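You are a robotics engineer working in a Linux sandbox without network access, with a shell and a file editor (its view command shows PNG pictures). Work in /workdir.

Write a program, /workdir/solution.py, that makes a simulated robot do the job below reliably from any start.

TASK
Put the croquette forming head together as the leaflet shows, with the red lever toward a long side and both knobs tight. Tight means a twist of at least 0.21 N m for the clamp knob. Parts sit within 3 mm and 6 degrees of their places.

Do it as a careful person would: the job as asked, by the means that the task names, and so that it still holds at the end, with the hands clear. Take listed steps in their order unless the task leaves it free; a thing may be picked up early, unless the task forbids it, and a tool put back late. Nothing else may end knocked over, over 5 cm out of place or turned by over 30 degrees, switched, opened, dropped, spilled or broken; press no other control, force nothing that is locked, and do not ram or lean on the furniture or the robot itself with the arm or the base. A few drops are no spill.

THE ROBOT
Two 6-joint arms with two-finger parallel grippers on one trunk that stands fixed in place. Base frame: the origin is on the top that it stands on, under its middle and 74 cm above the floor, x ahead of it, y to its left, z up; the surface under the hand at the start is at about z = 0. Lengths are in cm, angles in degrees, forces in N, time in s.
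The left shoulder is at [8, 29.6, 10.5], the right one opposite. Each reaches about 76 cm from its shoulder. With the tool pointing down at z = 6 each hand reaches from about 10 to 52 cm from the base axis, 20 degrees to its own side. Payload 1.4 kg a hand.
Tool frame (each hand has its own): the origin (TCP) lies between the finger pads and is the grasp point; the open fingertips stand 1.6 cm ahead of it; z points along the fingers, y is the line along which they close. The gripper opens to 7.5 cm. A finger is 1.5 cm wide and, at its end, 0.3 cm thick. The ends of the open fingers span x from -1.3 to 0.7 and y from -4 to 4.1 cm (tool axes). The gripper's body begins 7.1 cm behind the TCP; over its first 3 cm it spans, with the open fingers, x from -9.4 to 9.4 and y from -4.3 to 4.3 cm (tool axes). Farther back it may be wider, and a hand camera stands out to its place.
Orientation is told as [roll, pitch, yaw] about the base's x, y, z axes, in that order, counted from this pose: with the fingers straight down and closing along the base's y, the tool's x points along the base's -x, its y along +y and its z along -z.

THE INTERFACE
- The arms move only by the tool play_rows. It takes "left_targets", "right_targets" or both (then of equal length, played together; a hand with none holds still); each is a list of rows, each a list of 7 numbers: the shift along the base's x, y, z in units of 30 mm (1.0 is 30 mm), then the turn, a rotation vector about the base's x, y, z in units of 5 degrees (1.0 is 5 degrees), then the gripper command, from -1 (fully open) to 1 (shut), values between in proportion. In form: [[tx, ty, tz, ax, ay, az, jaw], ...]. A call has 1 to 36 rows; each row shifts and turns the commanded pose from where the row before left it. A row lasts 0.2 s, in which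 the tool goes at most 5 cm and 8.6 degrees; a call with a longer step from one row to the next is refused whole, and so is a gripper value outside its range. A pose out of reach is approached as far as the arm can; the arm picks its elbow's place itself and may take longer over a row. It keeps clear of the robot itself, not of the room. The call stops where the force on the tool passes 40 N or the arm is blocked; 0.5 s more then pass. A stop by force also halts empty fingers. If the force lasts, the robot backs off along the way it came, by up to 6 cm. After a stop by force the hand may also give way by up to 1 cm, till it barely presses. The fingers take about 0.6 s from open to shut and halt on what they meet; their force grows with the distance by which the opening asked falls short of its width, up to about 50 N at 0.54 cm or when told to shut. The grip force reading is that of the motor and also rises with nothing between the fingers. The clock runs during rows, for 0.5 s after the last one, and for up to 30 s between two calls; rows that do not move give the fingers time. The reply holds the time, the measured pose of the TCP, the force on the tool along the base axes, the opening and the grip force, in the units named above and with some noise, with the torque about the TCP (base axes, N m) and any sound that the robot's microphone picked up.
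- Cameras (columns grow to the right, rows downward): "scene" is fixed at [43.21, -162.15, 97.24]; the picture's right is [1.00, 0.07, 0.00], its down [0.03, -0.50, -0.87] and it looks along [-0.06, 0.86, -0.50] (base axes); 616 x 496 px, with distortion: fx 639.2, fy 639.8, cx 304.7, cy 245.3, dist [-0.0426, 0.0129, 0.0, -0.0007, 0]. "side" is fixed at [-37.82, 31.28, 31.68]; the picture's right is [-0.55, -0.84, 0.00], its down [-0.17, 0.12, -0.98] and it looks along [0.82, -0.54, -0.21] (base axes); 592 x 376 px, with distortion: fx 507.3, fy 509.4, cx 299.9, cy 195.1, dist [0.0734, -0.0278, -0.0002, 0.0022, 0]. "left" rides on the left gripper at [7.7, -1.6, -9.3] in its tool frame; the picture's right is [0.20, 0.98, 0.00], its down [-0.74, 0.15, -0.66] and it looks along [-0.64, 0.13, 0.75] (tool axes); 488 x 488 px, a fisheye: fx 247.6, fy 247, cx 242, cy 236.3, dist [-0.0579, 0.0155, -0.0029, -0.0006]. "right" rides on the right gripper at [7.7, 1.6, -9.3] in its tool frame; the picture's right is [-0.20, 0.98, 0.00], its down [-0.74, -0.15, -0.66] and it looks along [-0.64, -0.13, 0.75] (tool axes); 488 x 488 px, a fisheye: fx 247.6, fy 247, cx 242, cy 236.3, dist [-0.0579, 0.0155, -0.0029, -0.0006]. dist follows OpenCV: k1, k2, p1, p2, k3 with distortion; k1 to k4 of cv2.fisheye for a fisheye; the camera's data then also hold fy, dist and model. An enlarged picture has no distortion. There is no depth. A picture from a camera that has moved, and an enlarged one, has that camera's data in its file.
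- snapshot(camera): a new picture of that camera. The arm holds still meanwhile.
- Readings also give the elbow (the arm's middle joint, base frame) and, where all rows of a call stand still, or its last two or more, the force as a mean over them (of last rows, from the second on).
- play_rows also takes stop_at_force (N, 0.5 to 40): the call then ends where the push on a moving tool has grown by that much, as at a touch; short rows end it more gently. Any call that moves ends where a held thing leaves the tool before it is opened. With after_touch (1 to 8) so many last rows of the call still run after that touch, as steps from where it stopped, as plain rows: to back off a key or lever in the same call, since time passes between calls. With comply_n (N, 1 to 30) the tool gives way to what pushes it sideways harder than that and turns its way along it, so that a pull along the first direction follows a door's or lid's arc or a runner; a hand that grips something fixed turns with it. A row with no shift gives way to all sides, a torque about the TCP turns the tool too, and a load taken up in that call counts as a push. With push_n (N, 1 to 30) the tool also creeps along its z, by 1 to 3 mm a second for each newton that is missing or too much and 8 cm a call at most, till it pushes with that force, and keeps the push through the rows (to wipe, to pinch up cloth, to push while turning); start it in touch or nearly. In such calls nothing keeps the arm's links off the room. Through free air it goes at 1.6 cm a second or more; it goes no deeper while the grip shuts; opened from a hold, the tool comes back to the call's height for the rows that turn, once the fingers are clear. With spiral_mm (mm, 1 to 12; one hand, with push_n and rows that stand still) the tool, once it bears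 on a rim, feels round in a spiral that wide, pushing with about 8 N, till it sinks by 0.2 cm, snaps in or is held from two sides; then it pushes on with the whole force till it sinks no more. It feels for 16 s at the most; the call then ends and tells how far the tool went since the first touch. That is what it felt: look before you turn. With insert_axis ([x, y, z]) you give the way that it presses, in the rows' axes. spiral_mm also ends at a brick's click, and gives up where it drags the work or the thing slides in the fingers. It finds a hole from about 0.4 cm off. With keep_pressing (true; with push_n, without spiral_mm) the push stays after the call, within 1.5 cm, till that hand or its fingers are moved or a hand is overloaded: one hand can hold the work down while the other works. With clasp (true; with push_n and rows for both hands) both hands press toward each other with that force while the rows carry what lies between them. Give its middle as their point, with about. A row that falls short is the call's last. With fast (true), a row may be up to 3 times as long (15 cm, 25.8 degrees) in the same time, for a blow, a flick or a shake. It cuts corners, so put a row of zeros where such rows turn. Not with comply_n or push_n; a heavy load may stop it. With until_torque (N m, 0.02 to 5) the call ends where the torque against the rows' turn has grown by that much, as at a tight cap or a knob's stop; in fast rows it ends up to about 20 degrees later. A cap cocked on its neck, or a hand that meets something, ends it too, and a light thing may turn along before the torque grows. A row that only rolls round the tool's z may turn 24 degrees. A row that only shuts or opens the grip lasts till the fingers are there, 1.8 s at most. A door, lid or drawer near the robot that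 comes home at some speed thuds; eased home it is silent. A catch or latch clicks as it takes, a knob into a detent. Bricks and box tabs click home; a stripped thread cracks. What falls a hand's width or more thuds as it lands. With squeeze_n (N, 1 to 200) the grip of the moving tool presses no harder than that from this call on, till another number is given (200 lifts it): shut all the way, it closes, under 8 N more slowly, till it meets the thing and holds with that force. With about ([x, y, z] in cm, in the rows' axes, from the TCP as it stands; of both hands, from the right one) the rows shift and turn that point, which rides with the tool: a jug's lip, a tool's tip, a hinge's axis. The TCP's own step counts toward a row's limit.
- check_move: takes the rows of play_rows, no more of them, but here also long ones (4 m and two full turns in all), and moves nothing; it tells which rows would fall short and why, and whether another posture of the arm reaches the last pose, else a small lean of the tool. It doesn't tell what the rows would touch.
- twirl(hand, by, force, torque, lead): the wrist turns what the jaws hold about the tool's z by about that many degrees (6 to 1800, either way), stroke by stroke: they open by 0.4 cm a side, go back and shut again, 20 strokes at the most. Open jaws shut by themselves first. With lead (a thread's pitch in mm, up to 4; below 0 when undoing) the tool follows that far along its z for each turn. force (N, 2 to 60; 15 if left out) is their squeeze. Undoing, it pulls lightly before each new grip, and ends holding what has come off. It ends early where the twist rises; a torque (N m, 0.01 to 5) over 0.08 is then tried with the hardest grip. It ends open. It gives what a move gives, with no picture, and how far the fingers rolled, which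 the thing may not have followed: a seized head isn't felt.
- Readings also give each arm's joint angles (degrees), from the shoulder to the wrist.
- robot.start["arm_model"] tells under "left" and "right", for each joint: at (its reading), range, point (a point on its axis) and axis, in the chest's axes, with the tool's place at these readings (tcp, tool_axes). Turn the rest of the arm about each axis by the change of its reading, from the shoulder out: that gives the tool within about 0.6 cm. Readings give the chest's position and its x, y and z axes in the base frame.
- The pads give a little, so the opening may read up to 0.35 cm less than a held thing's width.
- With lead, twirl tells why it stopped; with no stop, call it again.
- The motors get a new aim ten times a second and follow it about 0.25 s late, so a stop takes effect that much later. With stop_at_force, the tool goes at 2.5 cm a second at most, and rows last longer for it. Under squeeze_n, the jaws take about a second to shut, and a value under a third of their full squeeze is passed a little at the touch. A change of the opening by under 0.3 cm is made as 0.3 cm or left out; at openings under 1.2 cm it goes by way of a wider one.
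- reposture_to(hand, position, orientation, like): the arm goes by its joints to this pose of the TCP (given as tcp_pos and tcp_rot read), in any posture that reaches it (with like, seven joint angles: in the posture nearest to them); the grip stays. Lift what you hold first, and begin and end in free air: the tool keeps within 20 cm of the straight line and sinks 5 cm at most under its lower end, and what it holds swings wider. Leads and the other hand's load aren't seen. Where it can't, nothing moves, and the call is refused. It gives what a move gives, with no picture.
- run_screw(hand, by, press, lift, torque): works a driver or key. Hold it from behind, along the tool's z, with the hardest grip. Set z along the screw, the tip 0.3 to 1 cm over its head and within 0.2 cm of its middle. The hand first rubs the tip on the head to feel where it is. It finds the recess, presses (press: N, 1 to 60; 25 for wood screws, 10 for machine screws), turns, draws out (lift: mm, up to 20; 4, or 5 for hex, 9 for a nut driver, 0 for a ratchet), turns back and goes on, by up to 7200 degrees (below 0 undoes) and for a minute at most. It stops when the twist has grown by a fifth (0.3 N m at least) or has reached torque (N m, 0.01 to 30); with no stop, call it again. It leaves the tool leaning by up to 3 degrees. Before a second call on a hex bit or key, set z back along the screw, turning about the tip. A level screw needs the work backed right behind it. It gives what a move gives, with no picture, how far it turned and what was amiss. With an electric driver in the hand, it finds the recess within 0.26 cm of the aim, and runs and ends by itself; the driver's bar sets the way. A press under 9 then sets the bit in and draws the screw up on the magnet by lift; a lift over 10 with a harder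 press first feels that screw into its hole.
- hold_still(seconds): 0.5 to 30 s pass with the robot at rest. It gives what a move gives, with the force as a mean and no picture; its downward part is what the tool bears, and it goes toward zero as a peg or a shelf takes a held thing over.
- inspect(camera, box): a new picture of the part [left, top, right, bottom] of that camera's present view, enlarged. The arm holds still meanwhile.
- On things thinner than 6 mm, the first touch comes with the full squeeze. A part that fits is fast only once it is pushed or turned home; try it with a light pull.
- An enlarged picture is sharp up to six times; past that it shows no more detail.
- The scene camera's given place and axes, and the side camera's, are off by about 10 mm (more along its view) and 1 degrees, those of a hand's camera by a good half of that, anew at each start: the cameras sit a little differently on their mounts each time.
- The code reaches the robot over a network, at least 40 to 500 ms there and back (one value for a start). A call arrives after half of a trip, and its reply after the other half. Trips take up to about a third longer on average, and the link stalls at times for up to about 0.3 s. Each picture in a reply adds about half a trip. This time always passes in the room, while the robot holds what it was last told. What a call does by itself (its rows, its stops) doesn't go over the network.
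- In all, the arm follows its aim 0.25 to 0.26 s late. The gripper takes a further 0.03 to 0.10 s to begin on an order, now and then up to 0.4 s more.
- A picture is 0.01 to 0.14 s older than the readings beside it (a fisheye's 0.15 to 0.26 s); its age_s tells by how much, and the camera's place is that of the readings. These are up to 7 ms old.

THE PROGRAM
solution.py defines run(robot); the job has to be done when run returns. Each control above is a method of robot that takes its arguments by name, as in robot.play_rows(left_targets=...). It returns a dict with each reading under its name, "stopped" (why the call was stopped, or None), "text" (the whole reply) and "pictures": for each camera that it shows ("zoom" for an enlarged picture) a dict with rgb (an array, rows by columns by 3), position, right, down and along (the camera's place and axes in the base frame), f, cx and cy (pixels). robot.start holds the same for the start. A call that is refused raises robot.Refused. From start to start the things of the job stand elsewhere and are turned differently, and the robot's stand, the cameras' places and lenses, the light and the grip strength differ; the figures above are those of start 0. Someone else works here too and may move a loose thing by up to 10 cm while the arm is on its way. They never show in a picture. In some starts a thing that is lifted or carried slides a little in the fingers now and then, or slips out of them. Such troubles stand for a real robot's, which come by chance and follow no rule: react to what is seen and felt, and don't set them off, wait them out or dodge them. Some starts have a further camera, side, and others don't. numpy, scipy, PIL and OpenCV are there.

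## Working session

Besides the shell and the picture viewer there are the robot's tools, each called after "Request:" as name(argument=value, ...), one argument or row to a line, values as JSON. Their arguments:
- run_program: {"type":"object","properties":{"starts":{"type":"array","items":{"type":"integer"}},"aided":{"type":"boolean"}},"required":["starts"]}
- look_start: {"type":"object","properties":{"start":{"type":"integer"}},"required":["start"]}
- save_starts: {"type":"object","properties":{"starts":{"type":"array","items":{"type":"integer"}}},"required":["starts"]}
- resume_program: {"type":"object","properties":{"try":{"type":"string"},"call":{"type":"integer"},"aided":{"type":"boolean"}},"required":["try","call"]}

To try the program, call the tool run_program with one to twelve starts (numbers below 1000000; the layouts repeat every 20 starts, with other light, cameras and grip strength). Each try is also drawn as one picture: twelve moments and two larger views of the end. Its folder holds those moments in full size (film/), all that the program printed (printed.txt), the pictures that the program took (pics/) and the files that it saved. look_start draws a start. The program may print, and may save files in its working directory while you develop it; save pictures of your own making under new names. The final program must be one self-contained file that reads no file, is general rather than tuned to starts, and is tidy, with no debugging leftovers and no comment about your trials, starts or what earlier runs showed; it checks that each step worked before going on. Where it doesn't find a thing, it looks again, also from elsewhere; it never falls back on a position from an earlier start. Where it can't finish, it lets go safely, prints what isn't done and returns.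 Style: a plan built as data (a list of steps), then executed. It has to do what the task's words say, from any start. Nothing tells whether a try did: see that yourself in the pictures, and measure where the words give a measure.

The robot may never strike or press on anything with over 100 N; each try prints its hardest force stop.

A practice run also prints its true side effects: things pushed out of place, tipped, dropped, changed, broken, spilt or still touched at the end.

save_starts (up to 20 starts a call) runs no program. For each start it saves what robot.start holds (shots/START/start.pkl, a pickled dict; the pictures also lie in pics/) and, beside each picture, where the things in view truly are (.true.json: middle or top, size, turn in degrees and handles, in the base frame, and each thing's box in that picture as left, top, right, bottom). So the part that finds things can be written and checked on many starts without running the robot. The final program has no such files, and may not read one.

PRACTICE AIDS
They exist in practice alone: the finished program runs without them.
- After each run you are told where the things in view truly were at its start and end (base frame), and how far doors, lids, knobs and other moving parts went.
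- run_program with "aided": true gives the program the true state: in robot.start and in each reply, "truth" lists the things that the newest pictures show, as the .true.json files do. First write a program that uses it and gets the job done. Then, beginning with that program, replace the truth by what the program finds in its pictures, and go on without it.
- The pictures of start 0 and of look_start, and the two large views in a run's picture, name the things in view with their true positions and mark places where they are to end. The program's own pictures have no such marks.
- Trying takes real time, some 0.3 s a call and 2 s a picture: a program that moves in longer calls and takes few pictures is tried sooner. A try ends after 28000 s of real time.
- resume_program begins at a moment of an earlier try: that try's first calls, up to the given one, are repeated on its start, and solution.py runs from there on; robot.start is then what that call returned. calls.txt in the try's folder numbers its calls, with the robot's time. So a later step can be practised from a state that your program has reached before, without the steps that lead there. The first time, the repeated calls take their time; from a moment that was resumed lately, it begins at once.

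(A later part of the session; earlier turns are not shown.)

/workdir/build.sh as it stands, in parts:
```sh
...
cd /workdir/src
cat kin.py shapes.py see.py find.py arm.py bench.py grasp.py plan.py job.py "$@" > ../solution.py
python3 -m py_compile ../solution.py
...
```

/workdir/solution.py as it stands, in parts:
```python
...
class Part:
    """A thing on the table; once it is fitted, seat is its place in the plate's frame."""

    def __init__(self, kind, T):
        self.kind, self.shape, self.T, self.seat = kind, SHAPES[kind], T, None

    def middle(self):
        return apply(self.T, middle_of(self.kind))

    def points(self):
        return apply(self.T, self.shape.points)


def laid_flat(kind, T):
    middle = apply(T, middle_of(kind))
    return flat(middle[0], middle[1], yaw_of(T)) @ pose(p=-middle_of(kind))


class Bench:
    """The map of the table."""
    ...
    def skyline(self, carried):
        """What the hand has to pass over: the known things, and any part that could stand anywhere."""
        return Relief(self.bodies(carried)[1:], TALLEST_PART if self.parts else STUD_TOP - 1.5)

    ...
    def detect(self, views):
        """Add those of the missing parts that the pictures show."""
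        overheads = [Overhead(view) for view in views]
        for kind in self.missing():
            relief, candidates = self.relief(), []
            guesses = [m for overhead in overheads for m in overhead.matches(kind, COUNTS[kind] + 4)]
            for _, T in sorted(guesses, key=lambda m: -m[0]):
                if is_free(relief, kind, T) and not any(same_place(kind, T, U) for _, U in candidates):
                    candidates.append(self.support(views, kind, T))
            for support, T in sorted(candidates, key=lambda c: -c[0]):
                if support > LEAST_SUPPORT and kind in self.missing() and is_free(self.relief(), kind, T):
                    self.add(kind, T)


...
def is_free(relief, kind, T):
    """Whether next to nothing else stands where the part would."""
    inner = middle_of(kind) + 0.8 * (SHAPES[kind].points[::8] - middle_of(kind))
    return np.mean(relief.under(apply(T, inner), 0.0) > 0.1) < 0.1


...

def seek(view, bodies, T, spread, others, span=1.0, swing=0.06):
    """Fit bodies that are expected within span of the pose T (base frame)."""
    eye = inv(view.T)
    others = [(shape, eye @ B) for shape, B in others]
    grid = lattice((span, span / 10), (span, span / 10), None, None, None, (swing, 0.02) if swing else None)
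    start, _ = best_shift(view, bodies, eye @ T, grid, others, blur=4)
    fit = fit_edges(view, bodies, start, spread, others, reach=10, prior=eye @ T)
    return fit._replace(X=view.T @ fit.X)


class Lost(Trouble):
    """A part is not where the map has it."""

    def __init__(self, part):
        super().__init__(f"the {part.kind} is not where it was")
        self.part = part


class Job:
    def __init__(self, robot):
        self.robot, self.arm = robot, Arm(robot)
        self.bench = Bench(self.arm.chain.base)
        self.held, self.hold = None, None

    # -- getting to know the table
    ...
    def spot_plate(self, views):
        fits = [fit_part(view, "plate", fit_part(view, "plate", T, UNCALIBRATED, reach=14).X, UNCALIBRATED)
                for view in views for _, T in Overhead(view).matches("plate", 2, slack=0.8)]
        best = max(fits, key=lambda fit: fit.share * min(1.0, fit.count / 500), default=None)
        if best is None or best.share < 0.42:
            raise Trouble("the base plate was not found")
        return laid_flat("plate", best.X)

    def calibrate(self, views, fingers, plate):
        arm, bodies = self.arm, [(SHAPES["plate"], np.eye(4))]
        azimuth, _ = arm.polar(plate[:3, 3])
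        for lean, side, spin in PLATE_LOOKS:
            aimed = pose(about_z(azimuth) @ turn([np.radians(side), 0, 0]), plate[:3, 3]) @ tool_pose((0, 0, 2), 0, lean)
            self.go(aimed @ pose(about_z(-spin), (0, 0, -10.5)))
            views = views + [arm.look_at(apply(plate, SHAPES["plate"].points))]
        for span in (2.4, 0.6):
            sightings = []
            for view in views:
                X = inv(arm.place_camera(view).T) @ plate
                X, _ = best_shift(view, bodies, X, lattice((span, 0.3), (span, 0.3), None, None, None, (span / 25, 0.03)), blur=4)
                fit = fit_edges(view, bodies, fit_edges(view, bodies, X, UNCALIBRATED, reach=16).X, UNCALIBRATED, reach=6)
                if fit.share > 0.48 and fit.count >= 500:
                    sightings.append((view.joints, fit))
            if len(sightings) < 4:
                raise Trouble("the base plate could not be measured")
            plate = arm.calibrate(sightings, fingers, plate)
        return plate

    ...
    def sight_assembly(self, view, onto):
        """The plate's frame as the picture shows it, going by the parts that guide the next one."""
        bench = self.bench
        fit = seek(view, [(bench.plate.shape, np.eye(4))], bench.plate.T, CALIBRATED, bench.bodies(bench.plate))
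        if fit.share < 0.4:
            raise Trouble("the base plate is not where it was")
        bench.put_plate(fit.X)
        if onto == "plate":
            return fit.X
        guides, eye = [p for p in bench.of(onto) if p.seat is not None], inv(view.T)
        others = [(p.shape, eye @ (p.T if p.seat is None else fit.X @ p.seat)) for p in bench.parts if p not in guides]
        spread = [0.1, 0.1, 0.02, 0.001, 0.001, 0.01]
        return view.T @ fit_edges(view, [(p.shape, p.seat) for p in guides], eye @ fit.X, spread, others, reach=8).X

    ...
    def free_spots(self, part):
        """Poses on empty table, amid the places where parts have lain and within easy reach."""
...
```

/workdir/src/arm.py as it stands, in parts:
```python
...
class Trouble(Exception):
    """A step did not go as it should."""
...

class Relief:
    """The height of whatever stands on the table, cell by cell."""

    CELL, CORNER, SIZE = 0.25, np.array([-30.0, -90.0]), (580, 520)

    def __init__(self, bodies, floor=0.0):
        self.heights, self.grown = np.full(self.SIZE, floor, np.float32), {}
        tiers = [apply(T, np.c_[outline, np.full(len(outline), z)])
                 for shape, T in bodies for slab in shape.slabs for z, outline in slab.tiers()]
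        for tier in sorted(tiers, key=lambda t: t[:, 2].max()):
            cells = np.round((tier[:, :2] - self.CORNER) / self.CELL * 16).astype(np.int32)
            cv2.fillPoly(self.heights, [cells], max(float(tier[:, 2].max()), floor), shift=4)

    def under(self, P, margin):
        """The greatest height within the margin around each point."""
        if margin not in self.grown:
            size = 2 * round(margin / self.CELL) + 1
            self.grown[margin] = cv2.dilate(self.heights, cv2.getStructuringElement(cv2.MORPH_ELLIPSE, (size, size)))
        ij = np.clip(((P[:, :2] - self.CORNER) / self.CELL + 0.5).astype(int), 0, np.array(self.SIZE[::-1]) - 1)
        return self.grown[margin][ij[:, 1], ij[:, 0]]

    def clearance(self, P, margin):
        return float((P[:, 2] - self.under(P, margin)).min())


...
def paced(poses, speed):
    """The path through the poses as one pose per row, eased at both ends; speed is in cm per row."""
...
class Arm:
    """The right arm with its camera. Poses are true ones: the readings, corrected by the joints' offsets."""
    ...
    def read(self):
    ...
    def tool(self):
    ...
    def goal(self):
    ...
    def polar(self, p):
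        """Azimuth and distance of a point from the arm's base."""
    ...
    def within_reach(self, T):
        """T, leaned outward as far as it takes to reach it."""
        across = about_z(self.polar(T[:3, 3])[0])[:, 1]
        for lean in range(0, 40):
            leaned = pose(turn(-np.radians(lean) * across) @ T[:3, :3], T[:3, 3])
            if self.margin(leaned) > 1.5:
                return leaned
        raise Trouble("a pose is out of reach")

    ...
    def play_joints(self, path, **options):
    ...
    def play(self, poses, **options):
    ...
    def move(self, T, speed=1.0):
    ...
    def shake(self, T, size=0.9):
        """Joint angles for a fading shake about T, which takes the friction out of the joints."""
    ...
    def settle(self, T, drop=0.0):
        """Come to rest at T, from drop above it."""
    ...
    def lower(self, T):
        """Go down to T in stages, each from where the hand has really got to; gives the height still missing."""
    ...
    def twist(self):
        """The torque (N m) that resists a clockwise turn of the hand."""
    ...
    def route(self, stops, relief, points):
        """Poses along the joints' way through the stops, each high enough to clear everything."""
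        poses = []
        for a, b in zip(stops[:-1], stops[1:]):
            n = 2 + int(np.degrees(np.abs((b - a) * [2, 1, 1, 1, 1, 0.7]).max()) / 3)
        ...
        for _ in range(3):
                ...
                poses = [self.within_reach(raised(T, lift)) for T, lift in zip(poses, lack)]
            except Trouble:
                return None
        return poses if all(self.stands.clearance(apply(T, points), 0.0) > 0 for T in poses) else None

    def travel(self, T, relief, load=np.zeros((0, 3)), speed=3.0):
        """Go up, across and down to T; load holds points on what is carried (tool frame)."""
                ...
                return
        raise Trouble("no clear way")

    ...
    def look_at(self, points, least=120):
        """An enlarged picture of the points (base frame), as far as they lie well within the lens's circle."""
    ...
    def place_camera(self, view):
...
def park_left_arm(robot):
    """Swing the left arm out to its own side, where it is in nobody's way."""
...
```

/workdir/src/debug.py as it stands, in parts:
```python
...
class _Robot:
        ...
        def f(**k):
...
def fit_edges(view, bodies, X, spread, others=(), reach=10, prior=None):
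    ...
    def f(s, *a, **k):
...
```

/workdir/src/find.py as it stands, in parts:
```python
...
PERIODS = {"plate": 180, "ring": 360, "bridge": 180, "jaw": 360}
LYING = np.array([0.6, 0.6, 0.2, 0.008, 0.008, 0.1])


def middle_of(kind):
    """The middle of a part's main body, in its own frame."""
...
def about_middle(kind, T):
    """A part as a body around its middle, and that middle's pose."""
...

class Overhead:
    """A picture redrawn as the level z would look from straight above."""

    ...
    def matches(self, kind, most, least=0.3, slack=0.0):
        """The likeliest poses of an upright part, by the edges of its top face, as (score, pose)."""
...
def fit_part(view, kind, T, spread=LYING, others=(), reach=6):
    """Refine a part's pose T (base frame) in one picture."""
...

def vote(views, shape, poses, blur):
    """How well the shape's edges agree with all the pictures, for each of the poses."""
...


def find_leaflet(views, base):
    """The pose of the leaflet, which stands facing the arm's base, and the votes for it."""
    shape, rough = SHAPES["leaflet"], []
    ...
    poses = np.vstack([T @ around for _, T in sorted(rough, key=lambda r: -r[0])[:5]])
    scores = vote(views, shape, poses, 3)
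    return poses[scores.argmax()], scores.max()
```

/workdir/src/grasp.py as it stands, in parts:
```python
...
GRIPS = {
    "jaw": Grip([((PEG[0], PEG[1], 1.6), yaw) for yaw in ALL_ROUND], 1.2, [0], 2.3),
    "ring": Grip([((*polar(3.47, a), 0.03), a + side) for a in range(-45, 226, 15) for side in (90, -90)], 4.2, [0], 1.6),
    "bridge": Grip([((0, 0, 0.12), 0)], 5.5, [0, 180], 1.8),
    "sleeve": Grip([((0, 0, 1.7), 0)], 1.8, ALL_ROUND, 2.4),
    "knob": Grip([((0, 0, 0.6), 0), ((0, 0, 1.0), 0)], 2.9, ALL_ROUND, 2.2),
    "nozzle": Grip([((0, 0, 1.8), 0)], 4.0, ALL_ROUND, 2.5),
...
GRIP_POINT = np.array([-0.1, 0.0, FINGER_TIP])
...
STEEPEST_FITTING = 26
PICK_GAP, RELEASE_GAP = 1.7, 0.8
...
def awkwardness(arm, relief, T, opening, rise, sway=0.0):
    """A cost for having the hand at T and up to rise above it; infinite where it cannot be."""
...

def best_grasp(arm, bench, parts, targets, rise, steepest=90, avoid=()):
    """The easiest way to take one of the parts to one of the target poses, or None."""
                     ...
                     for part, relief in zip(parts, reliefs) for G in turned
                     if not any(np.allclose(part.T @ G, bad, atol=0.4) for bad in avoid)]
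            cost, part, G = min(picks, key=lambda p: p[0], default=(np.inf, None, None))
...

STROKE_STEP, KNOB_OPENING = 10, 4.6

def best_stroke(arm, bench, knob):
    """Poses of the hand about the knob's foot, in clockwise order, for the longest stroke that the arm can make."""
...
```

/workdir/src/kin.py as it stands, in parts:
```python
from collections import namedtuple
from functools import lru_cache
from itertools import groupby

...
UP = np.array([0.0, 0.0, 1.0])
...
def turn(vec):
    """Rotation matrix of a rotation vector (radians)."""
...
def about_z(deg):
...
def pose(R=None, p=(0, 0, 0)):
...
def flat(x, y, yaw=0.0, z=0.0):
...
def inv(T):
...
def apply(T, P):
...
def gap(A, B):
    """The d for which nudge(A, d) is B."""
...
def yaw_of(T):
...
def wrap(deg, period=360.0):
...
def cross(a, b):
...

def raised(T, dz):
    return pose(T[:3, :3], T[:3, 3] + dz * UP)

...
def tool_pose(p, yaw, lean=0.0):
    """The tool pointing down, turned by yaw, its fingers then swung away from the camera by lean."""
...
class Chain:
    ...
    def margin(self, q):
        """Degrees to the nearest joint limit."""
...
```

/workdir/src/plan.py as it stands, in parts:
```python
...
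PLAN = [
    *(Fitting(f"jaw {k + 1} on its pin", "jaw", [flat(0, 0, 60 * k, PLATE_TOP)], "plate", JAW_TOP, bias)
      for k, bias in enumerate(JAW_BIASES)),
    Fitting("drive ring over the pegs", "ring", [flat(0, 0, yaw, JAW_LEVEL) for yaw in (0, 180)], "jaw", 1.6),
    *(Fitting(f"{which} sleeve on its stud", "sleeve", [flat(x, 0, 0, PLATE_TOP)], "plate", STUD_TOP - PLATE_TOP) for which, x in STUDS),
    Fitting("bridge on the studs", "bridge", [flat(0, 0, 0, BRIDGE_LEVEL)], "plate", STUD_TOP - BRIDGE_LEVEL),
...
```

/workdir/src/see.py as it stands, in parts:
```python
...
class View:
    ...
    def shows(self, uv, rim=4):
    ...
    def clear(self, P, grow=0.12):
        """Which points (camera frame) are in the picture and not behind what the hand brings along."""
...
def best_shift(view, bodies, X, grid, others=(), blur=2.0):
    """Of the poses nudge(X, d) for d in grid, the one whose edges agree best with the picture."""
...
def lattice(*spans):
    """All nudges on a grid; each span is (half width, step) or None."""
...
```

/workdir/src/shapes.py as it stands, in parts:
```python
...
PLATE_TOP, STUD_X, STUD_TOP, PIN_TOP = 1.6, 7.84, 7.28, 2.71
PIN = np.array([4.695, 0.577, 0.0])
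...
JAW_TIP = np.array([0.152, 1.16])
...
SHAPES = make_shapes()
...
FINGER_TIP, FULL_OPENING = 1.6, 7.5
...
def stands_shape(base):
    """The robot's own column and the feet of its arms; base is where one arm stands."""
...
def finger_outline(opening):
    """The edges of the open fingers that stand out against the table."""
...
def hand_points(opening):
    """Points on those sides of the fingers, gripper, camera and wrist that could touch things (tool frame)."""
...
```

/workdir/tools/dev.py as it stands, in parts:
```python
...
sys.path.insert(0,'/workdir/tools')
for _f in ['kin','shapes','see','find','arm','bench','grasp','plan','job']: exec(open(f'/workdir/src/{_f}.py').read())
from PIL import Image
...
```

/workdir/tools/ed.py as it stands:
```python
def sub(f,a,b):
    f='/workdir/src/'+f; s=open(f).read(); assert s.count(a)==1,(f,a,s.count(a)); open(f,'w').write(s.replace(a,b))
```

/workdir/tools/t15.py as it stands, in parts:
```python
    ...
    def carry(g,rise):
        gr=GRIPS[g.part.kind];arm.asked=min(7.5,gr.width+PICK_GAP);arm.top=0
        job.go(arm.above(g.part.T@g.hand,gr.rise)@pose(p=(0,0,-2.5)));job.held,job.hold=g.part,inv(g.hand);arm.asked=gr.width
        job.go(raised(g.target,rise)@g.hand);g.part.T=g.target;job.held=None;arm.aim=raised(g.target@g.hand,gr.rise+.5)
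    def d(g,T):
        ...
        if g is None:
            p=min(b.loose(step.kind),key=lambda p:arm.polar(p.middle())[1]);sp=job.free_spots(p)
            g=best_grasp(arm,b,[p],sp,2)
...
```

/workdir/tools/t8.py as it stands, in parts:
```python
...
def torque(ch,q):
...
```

```bash
cd /workdir && cp src/job.py src/job_old.py && cat > src/scout.py <<'E'


# ---------------------------------------------------------------- getting to know the table

# Stations are (azimuth, radius, height, lean) about the arm's base; plate looks are (lean, sideways lean, spin).
FINGER_LOOKS = [(6.0, (15, 24, 13, -20)), (4.0, (-20, 24, 13, -15))]
NEAR_LOOKS = [(-20, 24, 13, -15), (15, 24, 13, -15), (48, 24, 13, -15), (74, 24, 13, -15),
              (68, 36, 12, 0), (42, 36, 12, 0), (15, 36, 12, 0), (-15, 36, 12, 0)]
FAR_LOOKS = [(-28, 45, 12, 10), (-8, 51, 12, 20), (8, 54, 13, 25), (22, 50, 13, 20), (50, 46, 12, 10)]
PLATE_LOOKS = [(0, 0, 0), (30, 0, 0), (10, 20, -90), (10, 20, -50), (10, -20, 90), (10, -20, 50), (-15, 0, 0), (15, 0, 20)]
LOOKING_OPENING = 0.6


class Scout:
    """Looks over the table with the empty hand and keeps the map up to date."""

    def __init__(self, arm, bench):
        self.arm, self.bench, self.rounds = arm, bench, 0

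    def go(self, T):
        self.arm.travel(self.arm.within_reach(T), self.bench.skyline())

    def looks(self, stations):
        """Pictures from those stations that can be reached; each new round of looking shifts them a little."""
        views, shift = [], (0, 6, -6)[self.rounds % 3]
        for azimuth, radius, height, lean in stations:
            with suppress(Unreachable):
                self.go(self.arm.station(azimuth + shift, radius, height, lean, spin=3 * shift))
                views.append(self.arm.look())
        return views

    def sight_fingers(self):
        """Where the fingers are as seen from their camera."""
        arm, fits, given = self.arm, [], inv(self.arm.given_mount)
        for opening, station in FINGER_LOOKS:
            arm.asked = opening
            self.go(arm.station(*station))
            view = arm.look((124, 170, 364, 410))
            view.hidden, bodies = [], [(finger_outline(view.opening), np.eye(4))]
            start, _ = best_shift(view, bodies, given, lattice((1.2, 0.15), (1.2, 0.15), (1.2, 0.3), None, None, None), blur=4)
            fits.append(fit_edges(view, bodies, start, [0.6, 0.6, 0.6, 0.01, 0.01, 0.01], reach=14, prior=given))
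        return [fit for fit in fits if fit.share > 0.55]

    def calibrate(self, views, fingers, plate):
        """Look at the plate from many sides to learn the arm's errors; gives the plate's pose."""
        arm, bodies, views = self.arm, [(SHAPES["plate"], np.eye(4))], list(views)
        azimuth, _ = arm.polar(plate[:3, 3])
        for lean, side, spin in PLATE_LOOKS:
            aimed = pose(about_z(azimuth) @ turn([np.radians(side), 0, 0]), plate[:3, 3]) @ tool_pose((0, 0, 2), 0, lean)
            with suppress(Unreachable):
                self.go(aimed @ pose(about_z(-spin), (0, 0, -10.5)))
                views.append(arm.look_at(apply(plate, SHAPES["plate"].points)))
        for span in (2.4, 0.6):
            sightings, grid = [], lattice((span, 0.3), (span, 0.3), None, None, None, (span / 25, 0.03))
            for view in views:
                X, _ = best_shift(view, bodies, inv(arm.place_camera(view).T) @ plate, grid, blur=4)
                fit = fit_edges(view, bodies, fit_edges(view, bodies, X, UNCALIBRATED, reach=16).X, UNCALIBRATED, reach=6)
                if fit.share > 0.48 and fit.count >= 500:
                    sightings.append((view.joints, fit))
            if len(sightings) < 4:
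                raise Trouble("the base plate could not be measured")
            plate = arm.calibrate(sightings, fingers, plate)
        return plate

    def survey(self):
        """Calibrate the arm and draw the first map."""
        arm, bench = self.arm, self.bench
        try:
            fingers = self.sight_fingers()
            arm.grip(LOOKING_OPENING)
            views = self.looks(NEAR_LOOKS)
            plate = spot_plate(views)
            if plate is None:
                raise Trouble("the base plate was not found")
            bench.add("plate", self.calibrate(views, fingers, plate))
            views = [arm.place_camera(view) for view in views]
            bench.fixtures.append((SHAPES["leaflet"], find_leaflet(views, arm.chain.base)))
            bench.detect(views + self.looks(FAR_LOOKS))
        finally:
            self.rounds += 1

    def search(self, point):
        """Look the table over around a point, and farther off for as long as parts are missing."""
        arm, bench = self.arm, self.bench
        azimuth, radius = arm.polar(point)
        radius = np.clip(radius, 20, 52)
        lean = np.interp(radius, (20, 36, 52), (-15, 0, 25))
        near = [(azimuth + np.degrees(side / radius), min(radius + out, 54), 11, lean) for side, out in ((0, 4), (9, -3), (-9, -3))]
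        arm.asked, seen = LOOKING_OPENING, []
        self.rounds += 1
        for stations in (near, NEAR_LOOKS[:4], NEAR_LOOKS[4:], FAR_LOOKS):
            views = self.looks(stations)
            bench.review(views)
            seen += views
            bench.detect(seen)
            if not bench.missing():
                return

    def find_plate_again(self):
        """Look for the plate around its last place, and farther off if it is not there."""
        bench = self.bench
        azimuth, radius = self.arm.polar(bench.plate.middle())
        self.arm.asked = LOOKING_OPENING
        for stations in ([(azimuth + side, radius - 2, 13, 5) for side in (-10, 10)], NEAR_LOOKS):
            T = spot_plate(self.looks(stations), [bench.plate.T], [(p.shape, p.seat) for p in bench.fitted()])
            if T is not None:
                bench.put_plate(min((T, T @ flat(0, 0, 180)), key=lambda U: abs(wrap(yaw_of(U) - yaw_of(bench.plate.T)))))
                return
        raise Trouble("the base plate was not found")
E
cat > src/hand.py <<'E'


# ---------------------------------------------------------------- picking up and setting down

IN_HAND = np.array([0.15, 0.05, 0.15, 0.012, 0.025, 0.04])
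BACK_OFF = pose(p=(0, 0, -2.5))


class Hand:
    """The gripper with the part that it holds; hold is that part's pose in the tool's frame."""

    def __init__(self, arm, bench):
        self.arm, self.bench = arm, bench
        self.part, self.hold, self.doubt, self.share = None, None, None, 0.0

    def go(self, T):
        load = apply(self.hold, self.part.shape.points[::3]) if self.part else np.zeros((0, 3))
        self.doubt = np.diag(IN_HAND ** 2)
        self.arm.travel(self.arm.within_reach(T), self.bench.skyline(self.part), load)

    def grips(self, part):
        """Whether the fingers stand as far apart as the part is wide."""
        return -0.5 < self.arm.opening() - GRIPS[part.kind].width < 0.3

    def sight_loose(self, part):
        """Look at a loose part from close by and note where it lies."""
        view = self.arm.look_at(part.points())
        bodies, middle = about_middle(part.kind, part.T)
        fit = seek(view, bodies, middle, CALIBRATED, self.bench.bodies(part), swing=0.06 * (part.kind in PERIODS))
        if fit.share < 0.45:
            raise Trouble(f"the {part.kind} is not where it was")
        part.T = fit.X @ bodies[0][1]

    def slid_hold(self, view, others):
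        """Of the ways in which the part can have slid or swung in the fingers, the one that the picture shows."""
        pad = pose(p=GRIP_POINT - (0, 0, 0.7))
        swings = [pad @ pose(turn(np.radians([0, pitch, spin]))) @ inv(pad) @ self.hold
                  for pitch in range(-24, 25, 4) for spin in (range(-18, 19, 6) if self.part.kind == "jaw" else [0])]
        grid, eye = lattice((1.0, 0.125), None, (1.25, 0.125), None, None, None), inv(self.arm.mount)
        found = [(best_shift(view, [(self.part.shape, hold)], eye, grid, others, blur=4), hold) for hold in swings]
        (X, _), hold = max(found, key=lambda f: f[0][1])
        return self.arm.mount @ X @ hold

    def sight_held(self, view):
        """Note how the part sits in the hand."""
        part, eye, hold = self.part, inv(self.arm.mount), self.hold
        others = [(shape, inv(view.T) @ B) for shape, B in self.bench.bodies(part)]
        fit = fit_edges(view, [(part.shape, hold)], eye, self.doubt, others, reach=12)
        if fit.share < self.share - 0.08:
            slid = self.slid_hold(view, others)
            second = fit_edges(view, [(part.shape, slid)], eye, 2 * IN_HAND, others, reach=12)
            if second.share > fit.share + 0.05:
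                fit, hold, self.doubt = second, slid, np.diag(IN_HAND ** 2)
        if fit.share < 0.4 or not self.grips(part):
            raise Trouble(f"the {part.kind} is not in the hand as it should be")
        self.hold, self.share = self.arm.mount @ fit.X @ hold, fit.share
        self.doubt = np.linalg.inv(np.linalg.inv(self.doubt) + fit.info) + np.diag((IN_HAND / 4) ** 2)
        part.T = view.tool @ self.hold

    def close_on(self, grasp, wary):
        """Steer the open fingers onto the part by sight and shut them; when wary, check its neighbours first."""
        arm, part, grip = self.arm, grasp.part, GRIPS[grasp.part.kind]
        arm.asked = opening = min(FULL_OPENING, grip.width + PICK_GAP)
        self.go(arm.above(part.T @ grasp.hand, 3.0) @ BACK_OFF)
        if wary and self.bench.review([arm.look()]):
            raise Trouble("something has been moved")
        self.sight_loose(part)
        for _ in range(4):
            arm.settle(arm.above(part.T @ grasp.hand, grip.rise), 0.6)
            self.sight_loose(part)
            if np.linalg.norm(gap(arm.above(part.T @ grasp.hand, grip.rise), arm.tool())[:3] * [1, 0.6, 0.4]) < 0.18:
                break
        if arm.lower(part.T @ grasp.hand) < 0.5:
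            arm.grip(0.0)
        if arm.asked or not self.grips(part):
            self.bench.bad_grasps.append(part.T @ grasp.hand)
            arm.grip(opening)
            arm.lift(grip.rise + 1.0)
            raise Trouble(f"the fingers missed the {part.kind}")

    def pick(self, grasp, wary):
        arm, part = self.arm, grasp.part
        try:
            self.close_on(grasp, wary)
        except Trouble:
            self.bench.forget(part)
            raise
        hold = inv(arm.tool()) @ part.T
        hold[1, 3] -= apply(hold @ grasp.hand, GRIP_POINT)[1]
        self.part, self.hold, self.doubt, self.share = part, hold, np.diag(IN_HAND ** 2), 0.65
        arm.lift(max(GRIPS[part.kind].rise, 1.0 - self.bench.relief(part).clearance(part.points(), 0.25)))
        arm.move(arm.within_reach(arm.goal() @ BACK_OFF))
        self.sight_held(arm.look_at(apply(arm.tool() @ hold, part.shape.points), least=100))

    def let_go(self):
        grip = GRIPS[self.part.kind]
        self.arm.grip(grip.width + RELEASE_GAP)
        self.part = None
        self.arm.lift(grip.rise + 0.5)

    def set_down(self, target):
        """Stand the held part on the table."""
        arm, part = self.arm, self.part
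        self.go(raised(target @ inv(self.hold), 2.0) @ BACK_OFF)
        with suppress(Trouble):
            self.sight_held(arm.look_at(apply(arm.tool() @ self.hold, part.shape.points), least=100))
        T = target @ inv(self.hold)
        arm.settle(raised(T, 0.8), 0.6)
        arm.lower(raised(T, -0.15))
        part.T = target
        self.let_go()

    def free(self):
        """Get the hand empty: put aside what it holds, or note that the part has slipped out."""
        arm, part = self.arm, self.part
        if part is None:
            return
        arm.grip(0.0, squeeze_n=200)
        if arm.opening() < 0.4:
            self.part = None
            self.bench.forget(part)
            return
        relief, opening = self.bench.relief(part), GRIPS[part.kind].width + RELEASE_GAP
        arm.lift(max(0.5, 1.0 - relief.clearance(apply(arm.tool() @ self.hold, part.shape.points), 0.25)))
        spots = [T @ flat(0, 0, twin) for T in free_spots(arm, self.bench, part) for twin in GRIPS[part.kind].twins]
        costs = [awkwardness(arm, relief, T @ inv(self.hold), opening, 2.0) for T in spots]
        if not np.isfinite(costs).any():
            raise Trouble(f"there is no room to put the {part.kind} down")
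        self.set_down(spots[int(np.argmin(costs))])
E
cat > src/job.py <<'E'


# ---------------------------------------------------------------- fitting parts

HOVER = 0.4
PROBES = [(0, 0, 0)] * 2 + [(*polar(r, a), 0) for r, turns in ((0.08, (0, 180, 90, 270)), (0.15, (45, 225, 135, 315))) for a in turns]
MATING = {"jaw": [PIN, (*JAW_TIP, 0)], "ring": [(3.1, 0, 0), (-3.1, 0, 0)], "bridge": [(STUD_X, 0, 0), (-STUD_X, 0, 0)]}
SLACK = {"jaw": 1.0, "ring": 1.6, "bridge": 1.0, "sleeve": 1.2, "knob": 0.8, "nozzle": 0.7, "tube": 1.0}


def misalignment(kind, miss):
    """How far the part's holes and edges are off sideways, measured against the play that they have."""
    points = np.array(MATING.get(kind, [(0, 0, 0)]), float)
    return np.hypot(*(miss[:3] + np.cross(miss[3:], points))[:, :2].T).max() / SLACK[kind]


def look_at_seat(arm, bench, part):
    plate = bench.plate.points()
    near = np.linalg.norm(plate[:, :2] - part.middle()[:2], axis=1) < 8.5
    return arm.look_at(np.vstack([part.points(), plate[near]]))


class Fitter:
    """Carries out the Fitting steps."""

    def __init__(self, hand):
        self.hand, self.arm, self.bench = hand, hand.arm, hand.bench

    def fetch(self, step, wary):
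        """Take up a part for the step, by way of a nearer spot if need be; gives its seat."""
        arm, bench = self.arm, self.bench
        parts = [p for p in bench.loose(step.kind) if p.T[2, 3] > 1.0] or bench.loose(step.kind)
        if not parts:
            raise Trouble(f"no {step.kind} was found")
        for _ in range(3):
            grasp = best_grasp(arm, bench, parts, [bench.plate.T @ seat for seat in step.seats], step.depth + 1.2, STEEPEST_FITTING)
            if grasp:
                self.hand.pick(grasp, wary)
                return inv(bench.plate.T) @ grasp.target
            nearest = sorted(parts, key=lambda p: arm.polar(p.middle())[1])
            grasp = next(filter(None, (best_grasp(arm, bench, [p], free_spots(arm, bench, p), 2.0) for p in nearest)), None)
            if not grasp:
                break
            self.hand.pick(grasp, wary)
            self.hand.set_down(grasp.target)
        bench.bad_grasps.clear()
        raise Trouble(f"the hand cannot get at the {step.kind}")

    def line_up(self, step, seat):
        """Bring the held part to rest just over the seat; gives the seat's pose as last seen."""
        arm, hand, part, lift = self.arm, self.hand, self.hand.part, pose(p=(step.depth + HOVER) * UP)
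        target = self.bench.plate.T @ seat
        for look in range(7):
            if look:
                arm.settle(target @ lift @ inv(hand.hold), 0.6)
            part.T = arm.tool() @ hand.hold
            view = look_at_seat(arm, self.bench, part)
            hand.sight_held(view)
            target = self.bench.sight_assembly(view, step.onto) @ seat
            if arm.margin(target @ inv(hand.hold)) < 0 or self.bench.relief(part).clearance(
                    apply(target @ inv(hand.hold), hand_points(round(arm.opening(), 1))), 0.0) < -0.5:
                raise Trouble(f"the {part.kind} has slid too far in the fingers")
            miss = gap(target @ lift, part.T)
            if part.kind not in PERIODS:
                target, miss[5] = target @ flat(0, 0, np.degrees(miss[5])), 0
            if look and misalignment(part.kind, miss) < 0.07 + 0.01 * look and abs(miss[2]) < 0.3:
                break
        return target

    def level(self, target):
        """How high the held part is over the target."""
        return gap(target, self.arm.tool() @ self.hand.hold)[2]

    def enter(self, step, seat):
        """Get the held part started on its guides, trying a little to each side if it lands on them."""
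        arm = self.arm
        over = max(step.depth + HOVER, STUD_TOP - seat[2, 3]) + 1.0
        self.hand.go(raised(self.bench.plate.T @ seat, over) @ inv(self.hand.hold))
        for aside in PROBES:
            target = self.line_up(step, seat @ pose(p=np.add(step.bias, aside)))
            above, wanted = arm.goal(), step.depth - (0.95 if step.kind == "jaw" else 0.7)
            arm.move(raised(above, wanted - self.level(target), target[:3, 2]), 0.4)
            if self.level(target) < wanted + 0.35:
                return target
            arm.move(raised(above, 0.8))
        raise Trouble(f"the {step.kind} does not go on")

    def insert(self, target):
        """Take the part down to its seat, shaking it loose where it catches."""
        arm, level, catches = self.arm, self.level(target), 0
        bottom = raised(arm.goal(), -level, target[:3, 2])
        while catches < 4:
            wanted = max(level - 2.0, -0.25 - 0.15 * catches)
            arm.move(raised(bottom, wanted, target[:3, 2]), 0.4)
            level = self.level(target)
            if level > wanted + 0.5:
                catches += 1
                arm.play_joints(arm.shake(raised(bottom, max(wanted, level - 0.9), target[:3, 2])))
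                level = self.level(target)
            if level < 0.25 + 0.07 * catches:
                return

    def check_seat(self, step, part, seat):
        """See where the part has ended up; it counts as fitted only if that is its seat."""
        bench, spread, swing = self.bench, [0.2, 0.2, 0.3, 0.04, 0.04, 0.05], 0.06 * (part.kind in PERIODS)
        part.T = bench.plate.T @ seat
        view = look_at_seat(self.arm, bench, part)
        bodies, middle = about_middle(part.kind, bench.sight_assembly(view, "plate") @ seat)
        fit = seek(view, bodies, middle, spread, bench.bodies(part), 0.3, swing)
        if fit.share < 0.55:
            fits = [seek(view, bodies, raised(middle, level), spread, bench.bodies(part), 1.0, 4 * swing)
                    for level in np.arange(0, step.depth + 0.3, 0.35)]
            fit = max([fit] + [f for f in fits if f.share > fit.share + 0.08], key=lambda f: f.share)
        miss = gap(middle, fit.X)
        if fit.share < 0.4:
            bench.forget(part)
            raise Trouble(f"the {part.kind} is not at its place")
        if np.linalg.norm(miss[:3]) > 0.28 or np.linalg.norm(miss[3:]) > np.radians(5):
            part.T = fit.X @ bodies[0][1]
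            raise Trouble(f"the {part.kind} does not sit right")
        part.seat = seat

    def fit(self, step, wary):
        seat = self.fetch(step, wary)
        part = self.hand.part
        self.insert(self.enter(step, seat))
        self.hand.let_go()
        self.check_seat(step, part, seat)
        return part


# ---------------------------------------------------------------- screwing the knobs down

# Torques (N m) beyond what the hand feels when it turns a free knob.
SNUG, TIGHT, TIGHT_ENOUGH = 0.11, 0.39, 0.28
RUNNING_SQUEEZE, FULL_SQUEEZE = 20, 200
MOST_TURNS = 10


class Screwer:
    """Carries out the Screwing steps."""

    def __init__(self, hand):
        self.hand, self.arm, self.bench = hand, hand.arm, hand.bench

    def sight_knob(self, knob, seat):
        """Look at a knob on its stud; gives its height above the seat."""
        bench = self.bench
        view = look_at_seat(self.arm, bench, knob)
        target = bench.sight_assembly(view, "plate") @ seat
        expected = raised(target, knob.seat[2, 3] - seat[2, 3])
        fit = seek(view, [(knob.shape, np.eye(4))], expected, [0.05, 0.05, 0.3, 0.02, 0.02, 0.1], bench.bodies(knob), 0.1, 0)
        if fit.share < 0.4:
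            bench.forget(knob)
            raise Trouble("the knob is not on its stud")
        height = gap(target, fit.X)[2]
        knob.seat, knob.T = raised(seat, max(height, 0)), fit.X
        return height

    def take(self, knob, seat, hand, squeeze):
        """Shut the fingers on the knob; gives the pose of its foot."""
        arm = self.arm
        for _ in range(3):
            arm.settle(pose(p=knob.T[:3, 3]) @ hand, 0.3)
            self.sight_knob(knob, seat)
            foot = pose(p=knob.T[:3, 3])
            if np.linalg.norm(gap(foot @ hand, arm.tool())[:3] * [1, 0.6, 0.6]) < 0.22:
                break
        arm.grip(0.0, squeeze_n=squeeze)
        if not self.hand.grips(knob):
            raise Trouble("the fingers missed the knob")
        return foot

    def run_down(self, foot, stroke):
        """Turn the knob through one stroke; gives the torque at its end, or infinity if that rose on the way."""
        try:
            self.arm.play(paced([self.arm.goal()] + [foot @ hand for hand in stroke[1:]], 3.0), until_torque=0.12)
        except Halted:
            return np.inf
        return self.arm.twist()

    def tighten(self, foot, stroke, idle):
        """Turn the knob a few degrees at a time; tells whether it took the full torque."""
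        torques = [0.0] * 4
        for turned in range(3, STROKE_STEP * (len(stroke) - 1) + 1, 3):
            self.arm.play([foot @ flat(0, 0, -turned) @ stroke[0]] * 2)
            torques.append(self.arm.twist() - idle)
            if np.mean(torques[-2:]) > TIGHT:
                return True
        return np.mean(torques[-5:]) > TIGHT_ENOUGH

    def swing_to(self, foot, stroke, start):
        """Take the open fingers round the knob to that pose of the stroke."""
        arm = self.arm
        now = int(np.argmin([np.linalg.norm(gap(foot @ hand, arm.tool())[3:]) for hand in stroke]))
        way = stroke[start:now][::-1] if start < now else stroke[min(now + 1, start):start + 1]
        arm.play(paced([arm.goal()] + [raised(foot @ hand, 0.3) for hand in way], 3.0))

    def screw(self, step):
        arm, rise = self.arm, GRIPS["knob"].rise
        knob = min((p for p in self.bench.fitted() if p.kind == "knob"), key=lambda p: np.linalg.norm(gap(p.seat, step.seat)[:3]))
        stroke = best_stroke(arm, self.bench, knob)
        middle, idling, snug = max(0, len(stroke) // 2 - 3), [], False
        arm.asked = KNOB_OPENING
        self.hand.go(raised(pose(p=knob.T[:3, 3]) @ stroke[0], rise))
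        for _ in range(MOST_TURNS * 360 // (STROKE_STEP * (len(stroke) - 1))):
            idle, tight = np.median(idling or [0.05]), False
            try:
                if snug:
                    foot = self.take(knob, step.seat, stroke[middle], FULL_SQUEEZE)
                    snug, tight = False, self.tighten(foot, stroke[middle:middle + 7], idle)
                else:
                    foot = self.take(knob, step.seat, stroke[0], RUNNING_SQUEEZE)
                    idling.append(self.run_down(foot, stroke))
                    snug = idling[-1] > idle + SNUG
                    idling = [torque for torque in idling if torque < 0.3]
            finally:
                arm.grip(KNOB_OPENING, squeeze_n=FULL_SQUEEZE)
            if tight:
                arm.lift(rise + 0.5)
                if self.sight_knob(knob, step.seat) > 0.4:
                    raise Trouble("the knob is stiff but not down")
                return knob
            self.swing_to(foot, stroke, middle if snug else 0)
        raise Trouble("the knob does not get tight")


# ---------------------------------------------------------------- working through the plan

ATTEMPTS = 7


class Job:
    def __init__(self, robot):
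        self.arm = Arm(robot)
        self.bench = Bench(self.arm.chain.base)
        self.scout, self.hand = Scout(self.arm, self.bench), Hand(self.arm, self.bench)
        self.fitter, self.screwer = Fitter(self.hand), Screwer(self.hand)
        self.done = {}

    def pending(self):
        """The steps that are not done, or whose part is no longer in place."""
        return [step for step in PLAN if self.done.get(step.name) not in self.bench.fitted()]

    def take_stock(self, step, troubled):
        """Make sure that the hand is empty and the map is good enough for the step."""
        where = self.arm.tool()[:3, 3]
        self.hand.free()
        if not self.bench.parts:
            self.scout.survey()
        elif troubled:
            self.scout.find_plate_again()
            self.scout.search(where)
        if isinstance(step, Fitting) and not self.bench.loose(step.kind):
            self.scout.search(self.bench.plate.middle())

    def work(self):
        failures, troubled = Counter(), False
        while self.pending():
            step = self.pending()[0]
            try:
                self.take_stock(step, troubled)
                self.done[step.name] = self.fitter.fit(step, not troubled) if isinstance(step, Fitting) else self.screwer.screw(step)
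                troubled = False
            except Trouble as trouble:
                print(f"{step.name}: {trouble}")
                failures[step.name] += 1
                troubled = True
                if failures[step.name] == ATTEMPTS:
                    return

    def withdraw(self):
        """End with the hand empty and away from the work."""
        for _ in range(3):
            with suppress(Trouble):
                self.hand.free()
                self.scout.go(self.arm.station(-20, 22, 16))
                return


def run(robot):
    park_left_arm(robot)
    job = Job(robot)
    try:
        job.work()
    finally:
        job.withdraw()
    left = [step.name for step in job.pending()]
    print("Not done: " + "; ".join(left) if left else "The forming head is put together.")
E
python3 - <<'E'
exec(open('/workdir/tools/ed.py').read())
sub('kin.py','from collections import namedtuple\n','from collections import Counter, namedtuple\nfrom contextlib import suppress\n')
sub('kin.py','''def raised(T, dz):
    return pose(T[:3, :3], T[:3, 3] + dz * UP)''','''def raised(T, height, up=UP):
    return pose(T[:3, :3], T[:3, 3] + height * up)''')
sub('arm.py','''class Relief:''','''class Unreachable(Trouble):
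    """The arm cannot get to a pose."""

    def __init__(self):
        super().__init__("a pose is out of reach")


class Relief:''')
s=open('/workdir/src/arm.py').read()
s=s.replace('raise Trouble("a pose is out of reach")','raise Unreachable').replace('raise Trouble("no clear way")','raise Unreachable').replace('            except Trouble:\n                return None','            except Unreachable:\n                return None')
open('/workdir/src/arm.py','w').write(s)
sub('find.py','''    """The pose of the leaflet, which stands facing the arm's base, and the votes for it."""''','''    """The pose of the leaflet, which stands facing the arm's base."""''')
sub('find.py','''    scores = vote(views, shape, poses, 3)
    return poses[scores.argmax()], scores.max()''','''    return poses[vote(views, shape, poses, 3).argmax()]''')
sub('find.py','''def vote(views''','''def seek(view, bodies, T, spread, others, span=1.0, swing=0.06):
    """Fit bodies that are expected within span (cm) and swing (radians) of the pose T (base frame)."""
    eye = inv(view.T)
    others = [(shape, eye @ B) for shape, B in others]
    grid = lattice((span, span / 10), (span, span / 10), None, None, None, (swing, 0.02) if swing else None)
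    start, _ = best_shift(view, bodies, eye @ T, grid, others, blur=4)
    fit = fit_edges(view, bodies, start, spread, others, reach=10, prior=eye @ T)
    return fit._replace(X=view.T @ fit.X)


def spot_plate(views, guesses=(), load=()):
    """The pose of the plate, which may bear a load [(shape, seat)], or None if the pictures do not show it."""
    fits = []
    for view in views:
        for T in [*guesses, *(T for _, T in Overhead(view).matches("plate", 2, slack=0.8))]:
            for reach in (14, 6):
                fit = fit_part(view, "plate", T, UNCALIBRATED, [(shape, T @ seat) for shape, seat in load], reach)
                T = fit.X
            fits.append(fit)
    best = max(fits, key=lambda fit: fit.share * min(1.0, fit.count / 500), default=None)
    return laid_flat("plate", best.X) if best and best.share > 0.42 else None


def vote(views''')
sub('find.py','''LYING = np.array([0.6, 0.6, 0.2, 0.008, 0.008, 0.1])
''','''# How far off a pose may be (cm and radians) before it is fitted.
UNCALIBRATED = np.array([1.5, 1.5, 1.5, 0.08, 0.08, 0.1])
CALIBRATED = np.array([0.5, 0.5, 0.25, 0.012, 0.012, 0.05])
LYING = np.array([0.6, 0.6, 0.2, 0.008, 0.008, 0.1])
''')
sub('find.py','''class Overhead:''','''def laid_flat(kind, T):
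    middle = apply(T, middle_of(kind))
    return flat(middle[0], middle[1], yaw_of(T)) @ pose(p=-middle_of(kind))


class Overhead:''')
E
cat > src/bench.py <<'E'


# ---------------------------------------------------------------- the map of the table

COUNTS = {"plate": 1, "ring": 1, "bridge": 1, "jaw": 6, "nozzle": 1, "knob": 2, "tube": 1, "sleeve": 2}
TALLEST_PART = 4.5
Evidence = namedtuple("Evidence", "weight share T")


class Part:
    """A thing on the table; once it is fitted, seat is its place in the plate's frame."""

    def __init__(self, kind, T):
        self.kind, self.shape, self.T, self.seat = kind, SHAPES[kind], T, None

    def middle(self):
        return apply(self.T, middle_of(self.kind))

    def points(self):
        return apply(self.T, self.shape.points)


def is_free(relief, kind, T):
    """Whether next to nothing else stands where the part would."""
    inner = middle_of(kind) + 0.8 * (SHAPES[kind].points[::8] - middle_of(kind))
    return np.mean(relief.under(apply(T, inner), 0.0) > 0.1) < 0.1


def same_place(kind, A, B):
    near = np.linalg.norm(apply(A, middle_of(kind)) - apply(B, middle_of(kind))) < 0.8
    return near and (kind not in PERIODS or abs(wrap(yaw_of(A) - yaw_of(B), PERIODS[kind])) < 10)


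class Bench:
    """What stands where; used holds points at which there is known to be table."""

    def __init__(self, base):
        self.fixtures, self.parts = [(stands_shape(base), np.eye(4))], []
        self.used, self.bad_grasps = [], []

    @property
    def plate(self):
        return self.of("plate")[0]

    def of(self, kind):
        return [p for p in self.parts if p.kind == kind]

    def loose(self, kind):
        return [p for p in self.of(kind) if p.seat is None]

    def fitted(self):
        return [p for p in self.parts if p.seat is not None and p.kind != "plate"]

    def missing(self):
        return [kind for kind, count in COUNTS.items() if len(self.of(kind)) < count]

    def bodies(self, *without):
        return self.fixtures + [(p.shape, p.T) for p in self.parts if p not in without]

    def relief(self, *without):
        return Relief(self.bodies(*without))

    def skyline(self, carried=None):
        """What the hand has to pass over: the known things, and any part that could stand anywhere."""
        return Relief(self.bodies(carried)[1:], TALLEST_PART if self.parts else STUD_TOP - 1.5)

    def add(self, kind, T):
        part = Part(kind, T)
        part.seat = np.eye(4) if kind == "plate" else None
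        self.parts.append(part)
        self.used.append(part.points()[::10, :2])
        return part

    def forget(self, part):
        self.parts = [p for p in self.parts if p is not part]

    def put_plate(self, T):
        for part in self.parts:
            if part.seat is not None:
                part.T = laid_flat("plate", T) @ part.seat

    def sight_assembly(self, view, onto):
        """The plate's frame as the picture shows it, going by the parts that guide the next one."""
        fit = seek(view, [(self.plate.shape, np.eye(4))], self.plate.T, CALIBRATED, self.bodies(self.plate))
        if fit.share < 0.4:
            raise Trouble("the base plate is not where it was")
        self.put_plate(fit.X)
        if onto == "plate":
            return fit.X
        guides, eye = [p for p in self.fitted() if p.kind == onto], inv(view.T)
        others = [(p.shape, eye @ (p.T if p.seat is None else fit.X @ p.seat)) for p in self.parts if p not in guides]
        spread = [0.1, 0.1, 0.02, 0.001, 0.001, 0.01]
        return view.T @ fit_edges(view, [(p.shape, p.seat) for p in guides], eye @ fit.X, spread, others, reach=8).X

    def evidence(self, views, kind, T, *without):
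        """How much the pictures show of the place T, how well they agree that such a part is there, and its pose."""
        votes, bodies, enough = [], self.bodies(*without), min(450, 0.3 * len(SHAPES[kind].points))
        for view in views:
            distance = np.linalg.norm(apply(T, middle_of(kind)) - view.T[:3, 3])
            if distance < 42:
                fit = fit_part(view, kind, T, others=bodies)
                votes.append((min(1.0, (25 / distance) ** 2) * min(1.0, fit.count / enough) ** 2, fit))
        weight = sum(w for w, _ in votes)
        if weight == 0:
            return Evidence(0.0, 0.0, T)
        best = max(votes, key=lambda v: v[0] * v[1].share)[1]
        return Evidence(weight, sum(w * fit.share for w, fit in votes) / weight, laid_flat(kind, best.X))

    def review(self, views):
        """Strike those loose parts off the map that the pictures show to be gone; tells whether there were any."""
        looked = [(p, self.evidence(views, p.kind, p.T, p)) for p in self.parts if p.seat is None]
        gone = [part for part, seen in looked if seen.weight > 0.7 and seen.share < 0.33]
        for part in gone:
            self.forget(part)
        return bool(gone)

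    def detect(self, views):
        """Add those of the missing parts that the pictures show."""
        overheads = [Overhead(view) for view in views] if self.missing() else []
        for kind in self.missing():
            relief, candidates = self.relief(), []
            guesses = [m for overhead in overheads for m in overhead.matches(kind, COUNTS[kind] + 4)]
            for _, T in sorted(guesses, key=lambda m: -m[0]):
                if is_free(relief, kind, T) and not any(same_place(kind, T, U) for _, U in candidates):
                    seen = self.evidence(views, kind, T)
                    candidates.append((seen.share * seen.weight / (seen.weight + 0.12), seen.T))
            for support, T in sorted(candidates, key=lambda c: -c[0]):
                if support > 0.5 and kind in self.missing() and is_free(self.relief(), kind, T):
                    self.add(kind, T)
E
python3 - <<'E'
exec(open('/workdir/tools/ed.py').read())
sub('grasp.py','def best_grasp(arm, bench, parts, targets, rise, steepest=90, avoid=()):','def best_grasp(arm, bench, parts, targets, rise, steepest=90):')
sub('grasp.py','for bad in avoid)]','for bad in bench.bad_grasps)]')
sub('grasp.py','''STROKE_STEP, KNOB_OPENING''','''def free_spots(arm, bench, part):
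    """Poses on empty table, amid the places where parts have lain and within easy reach."""
    relief, spots = bench.relief(part), []
    known = cv2.convexHull(np.vstack(bench.used).astype(np.float32))
    for radius, azimuth, yaw in product((28, 34, 40), range(-20, 80, 8), range(0, PERIODS.get(part.kind, 45), 45)):
        x, y = arm.chain.base[:2] + polar(radius, azimuth)
        T = flat(x, y, yaw) @ pose(p=-middle_of(part.kind))
        if cv2.pointPolygonTest(known, (x, y), True) > 3 and relief.under(apply(T, part.shape.points[::6]), 2.5).max() < 0.05:
            spots.append(T)
    return spots


STROKE_STEP, KNOB_OPENING''')
sub('grasp.py','((0, 0, 1.0), 0)], 2.9','((0, 0, 1.15), 0)], 2.9')
sub('kin.py','from itertools import groupby','from itertools import groupby, product')
E
sed -i 's/grasp.py plan.py job.py/grasp.py plan.py scout.py hand.py job.py/' build.sh
sed -i "s/'plan','job'\]/'plan','scout','hand','job']/" tools/dev.py
sed -i 's/job\.go(/job.hand.go(/g; s/job\.held,job\.hold/job.hand.part,job.hand.hold/g; s/job\.held=/job.hand.part=/g; s/job.free_spots(p)/free_spots(arm,b,p)/' tools/t15.py
./build.sh; python3 tools/t15.py 8
```

```text
8 3s 599 j j j j j j:7/55 2.8 r s s b k (180/7) k:FAIL(r68,23 spots) n t^16
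```

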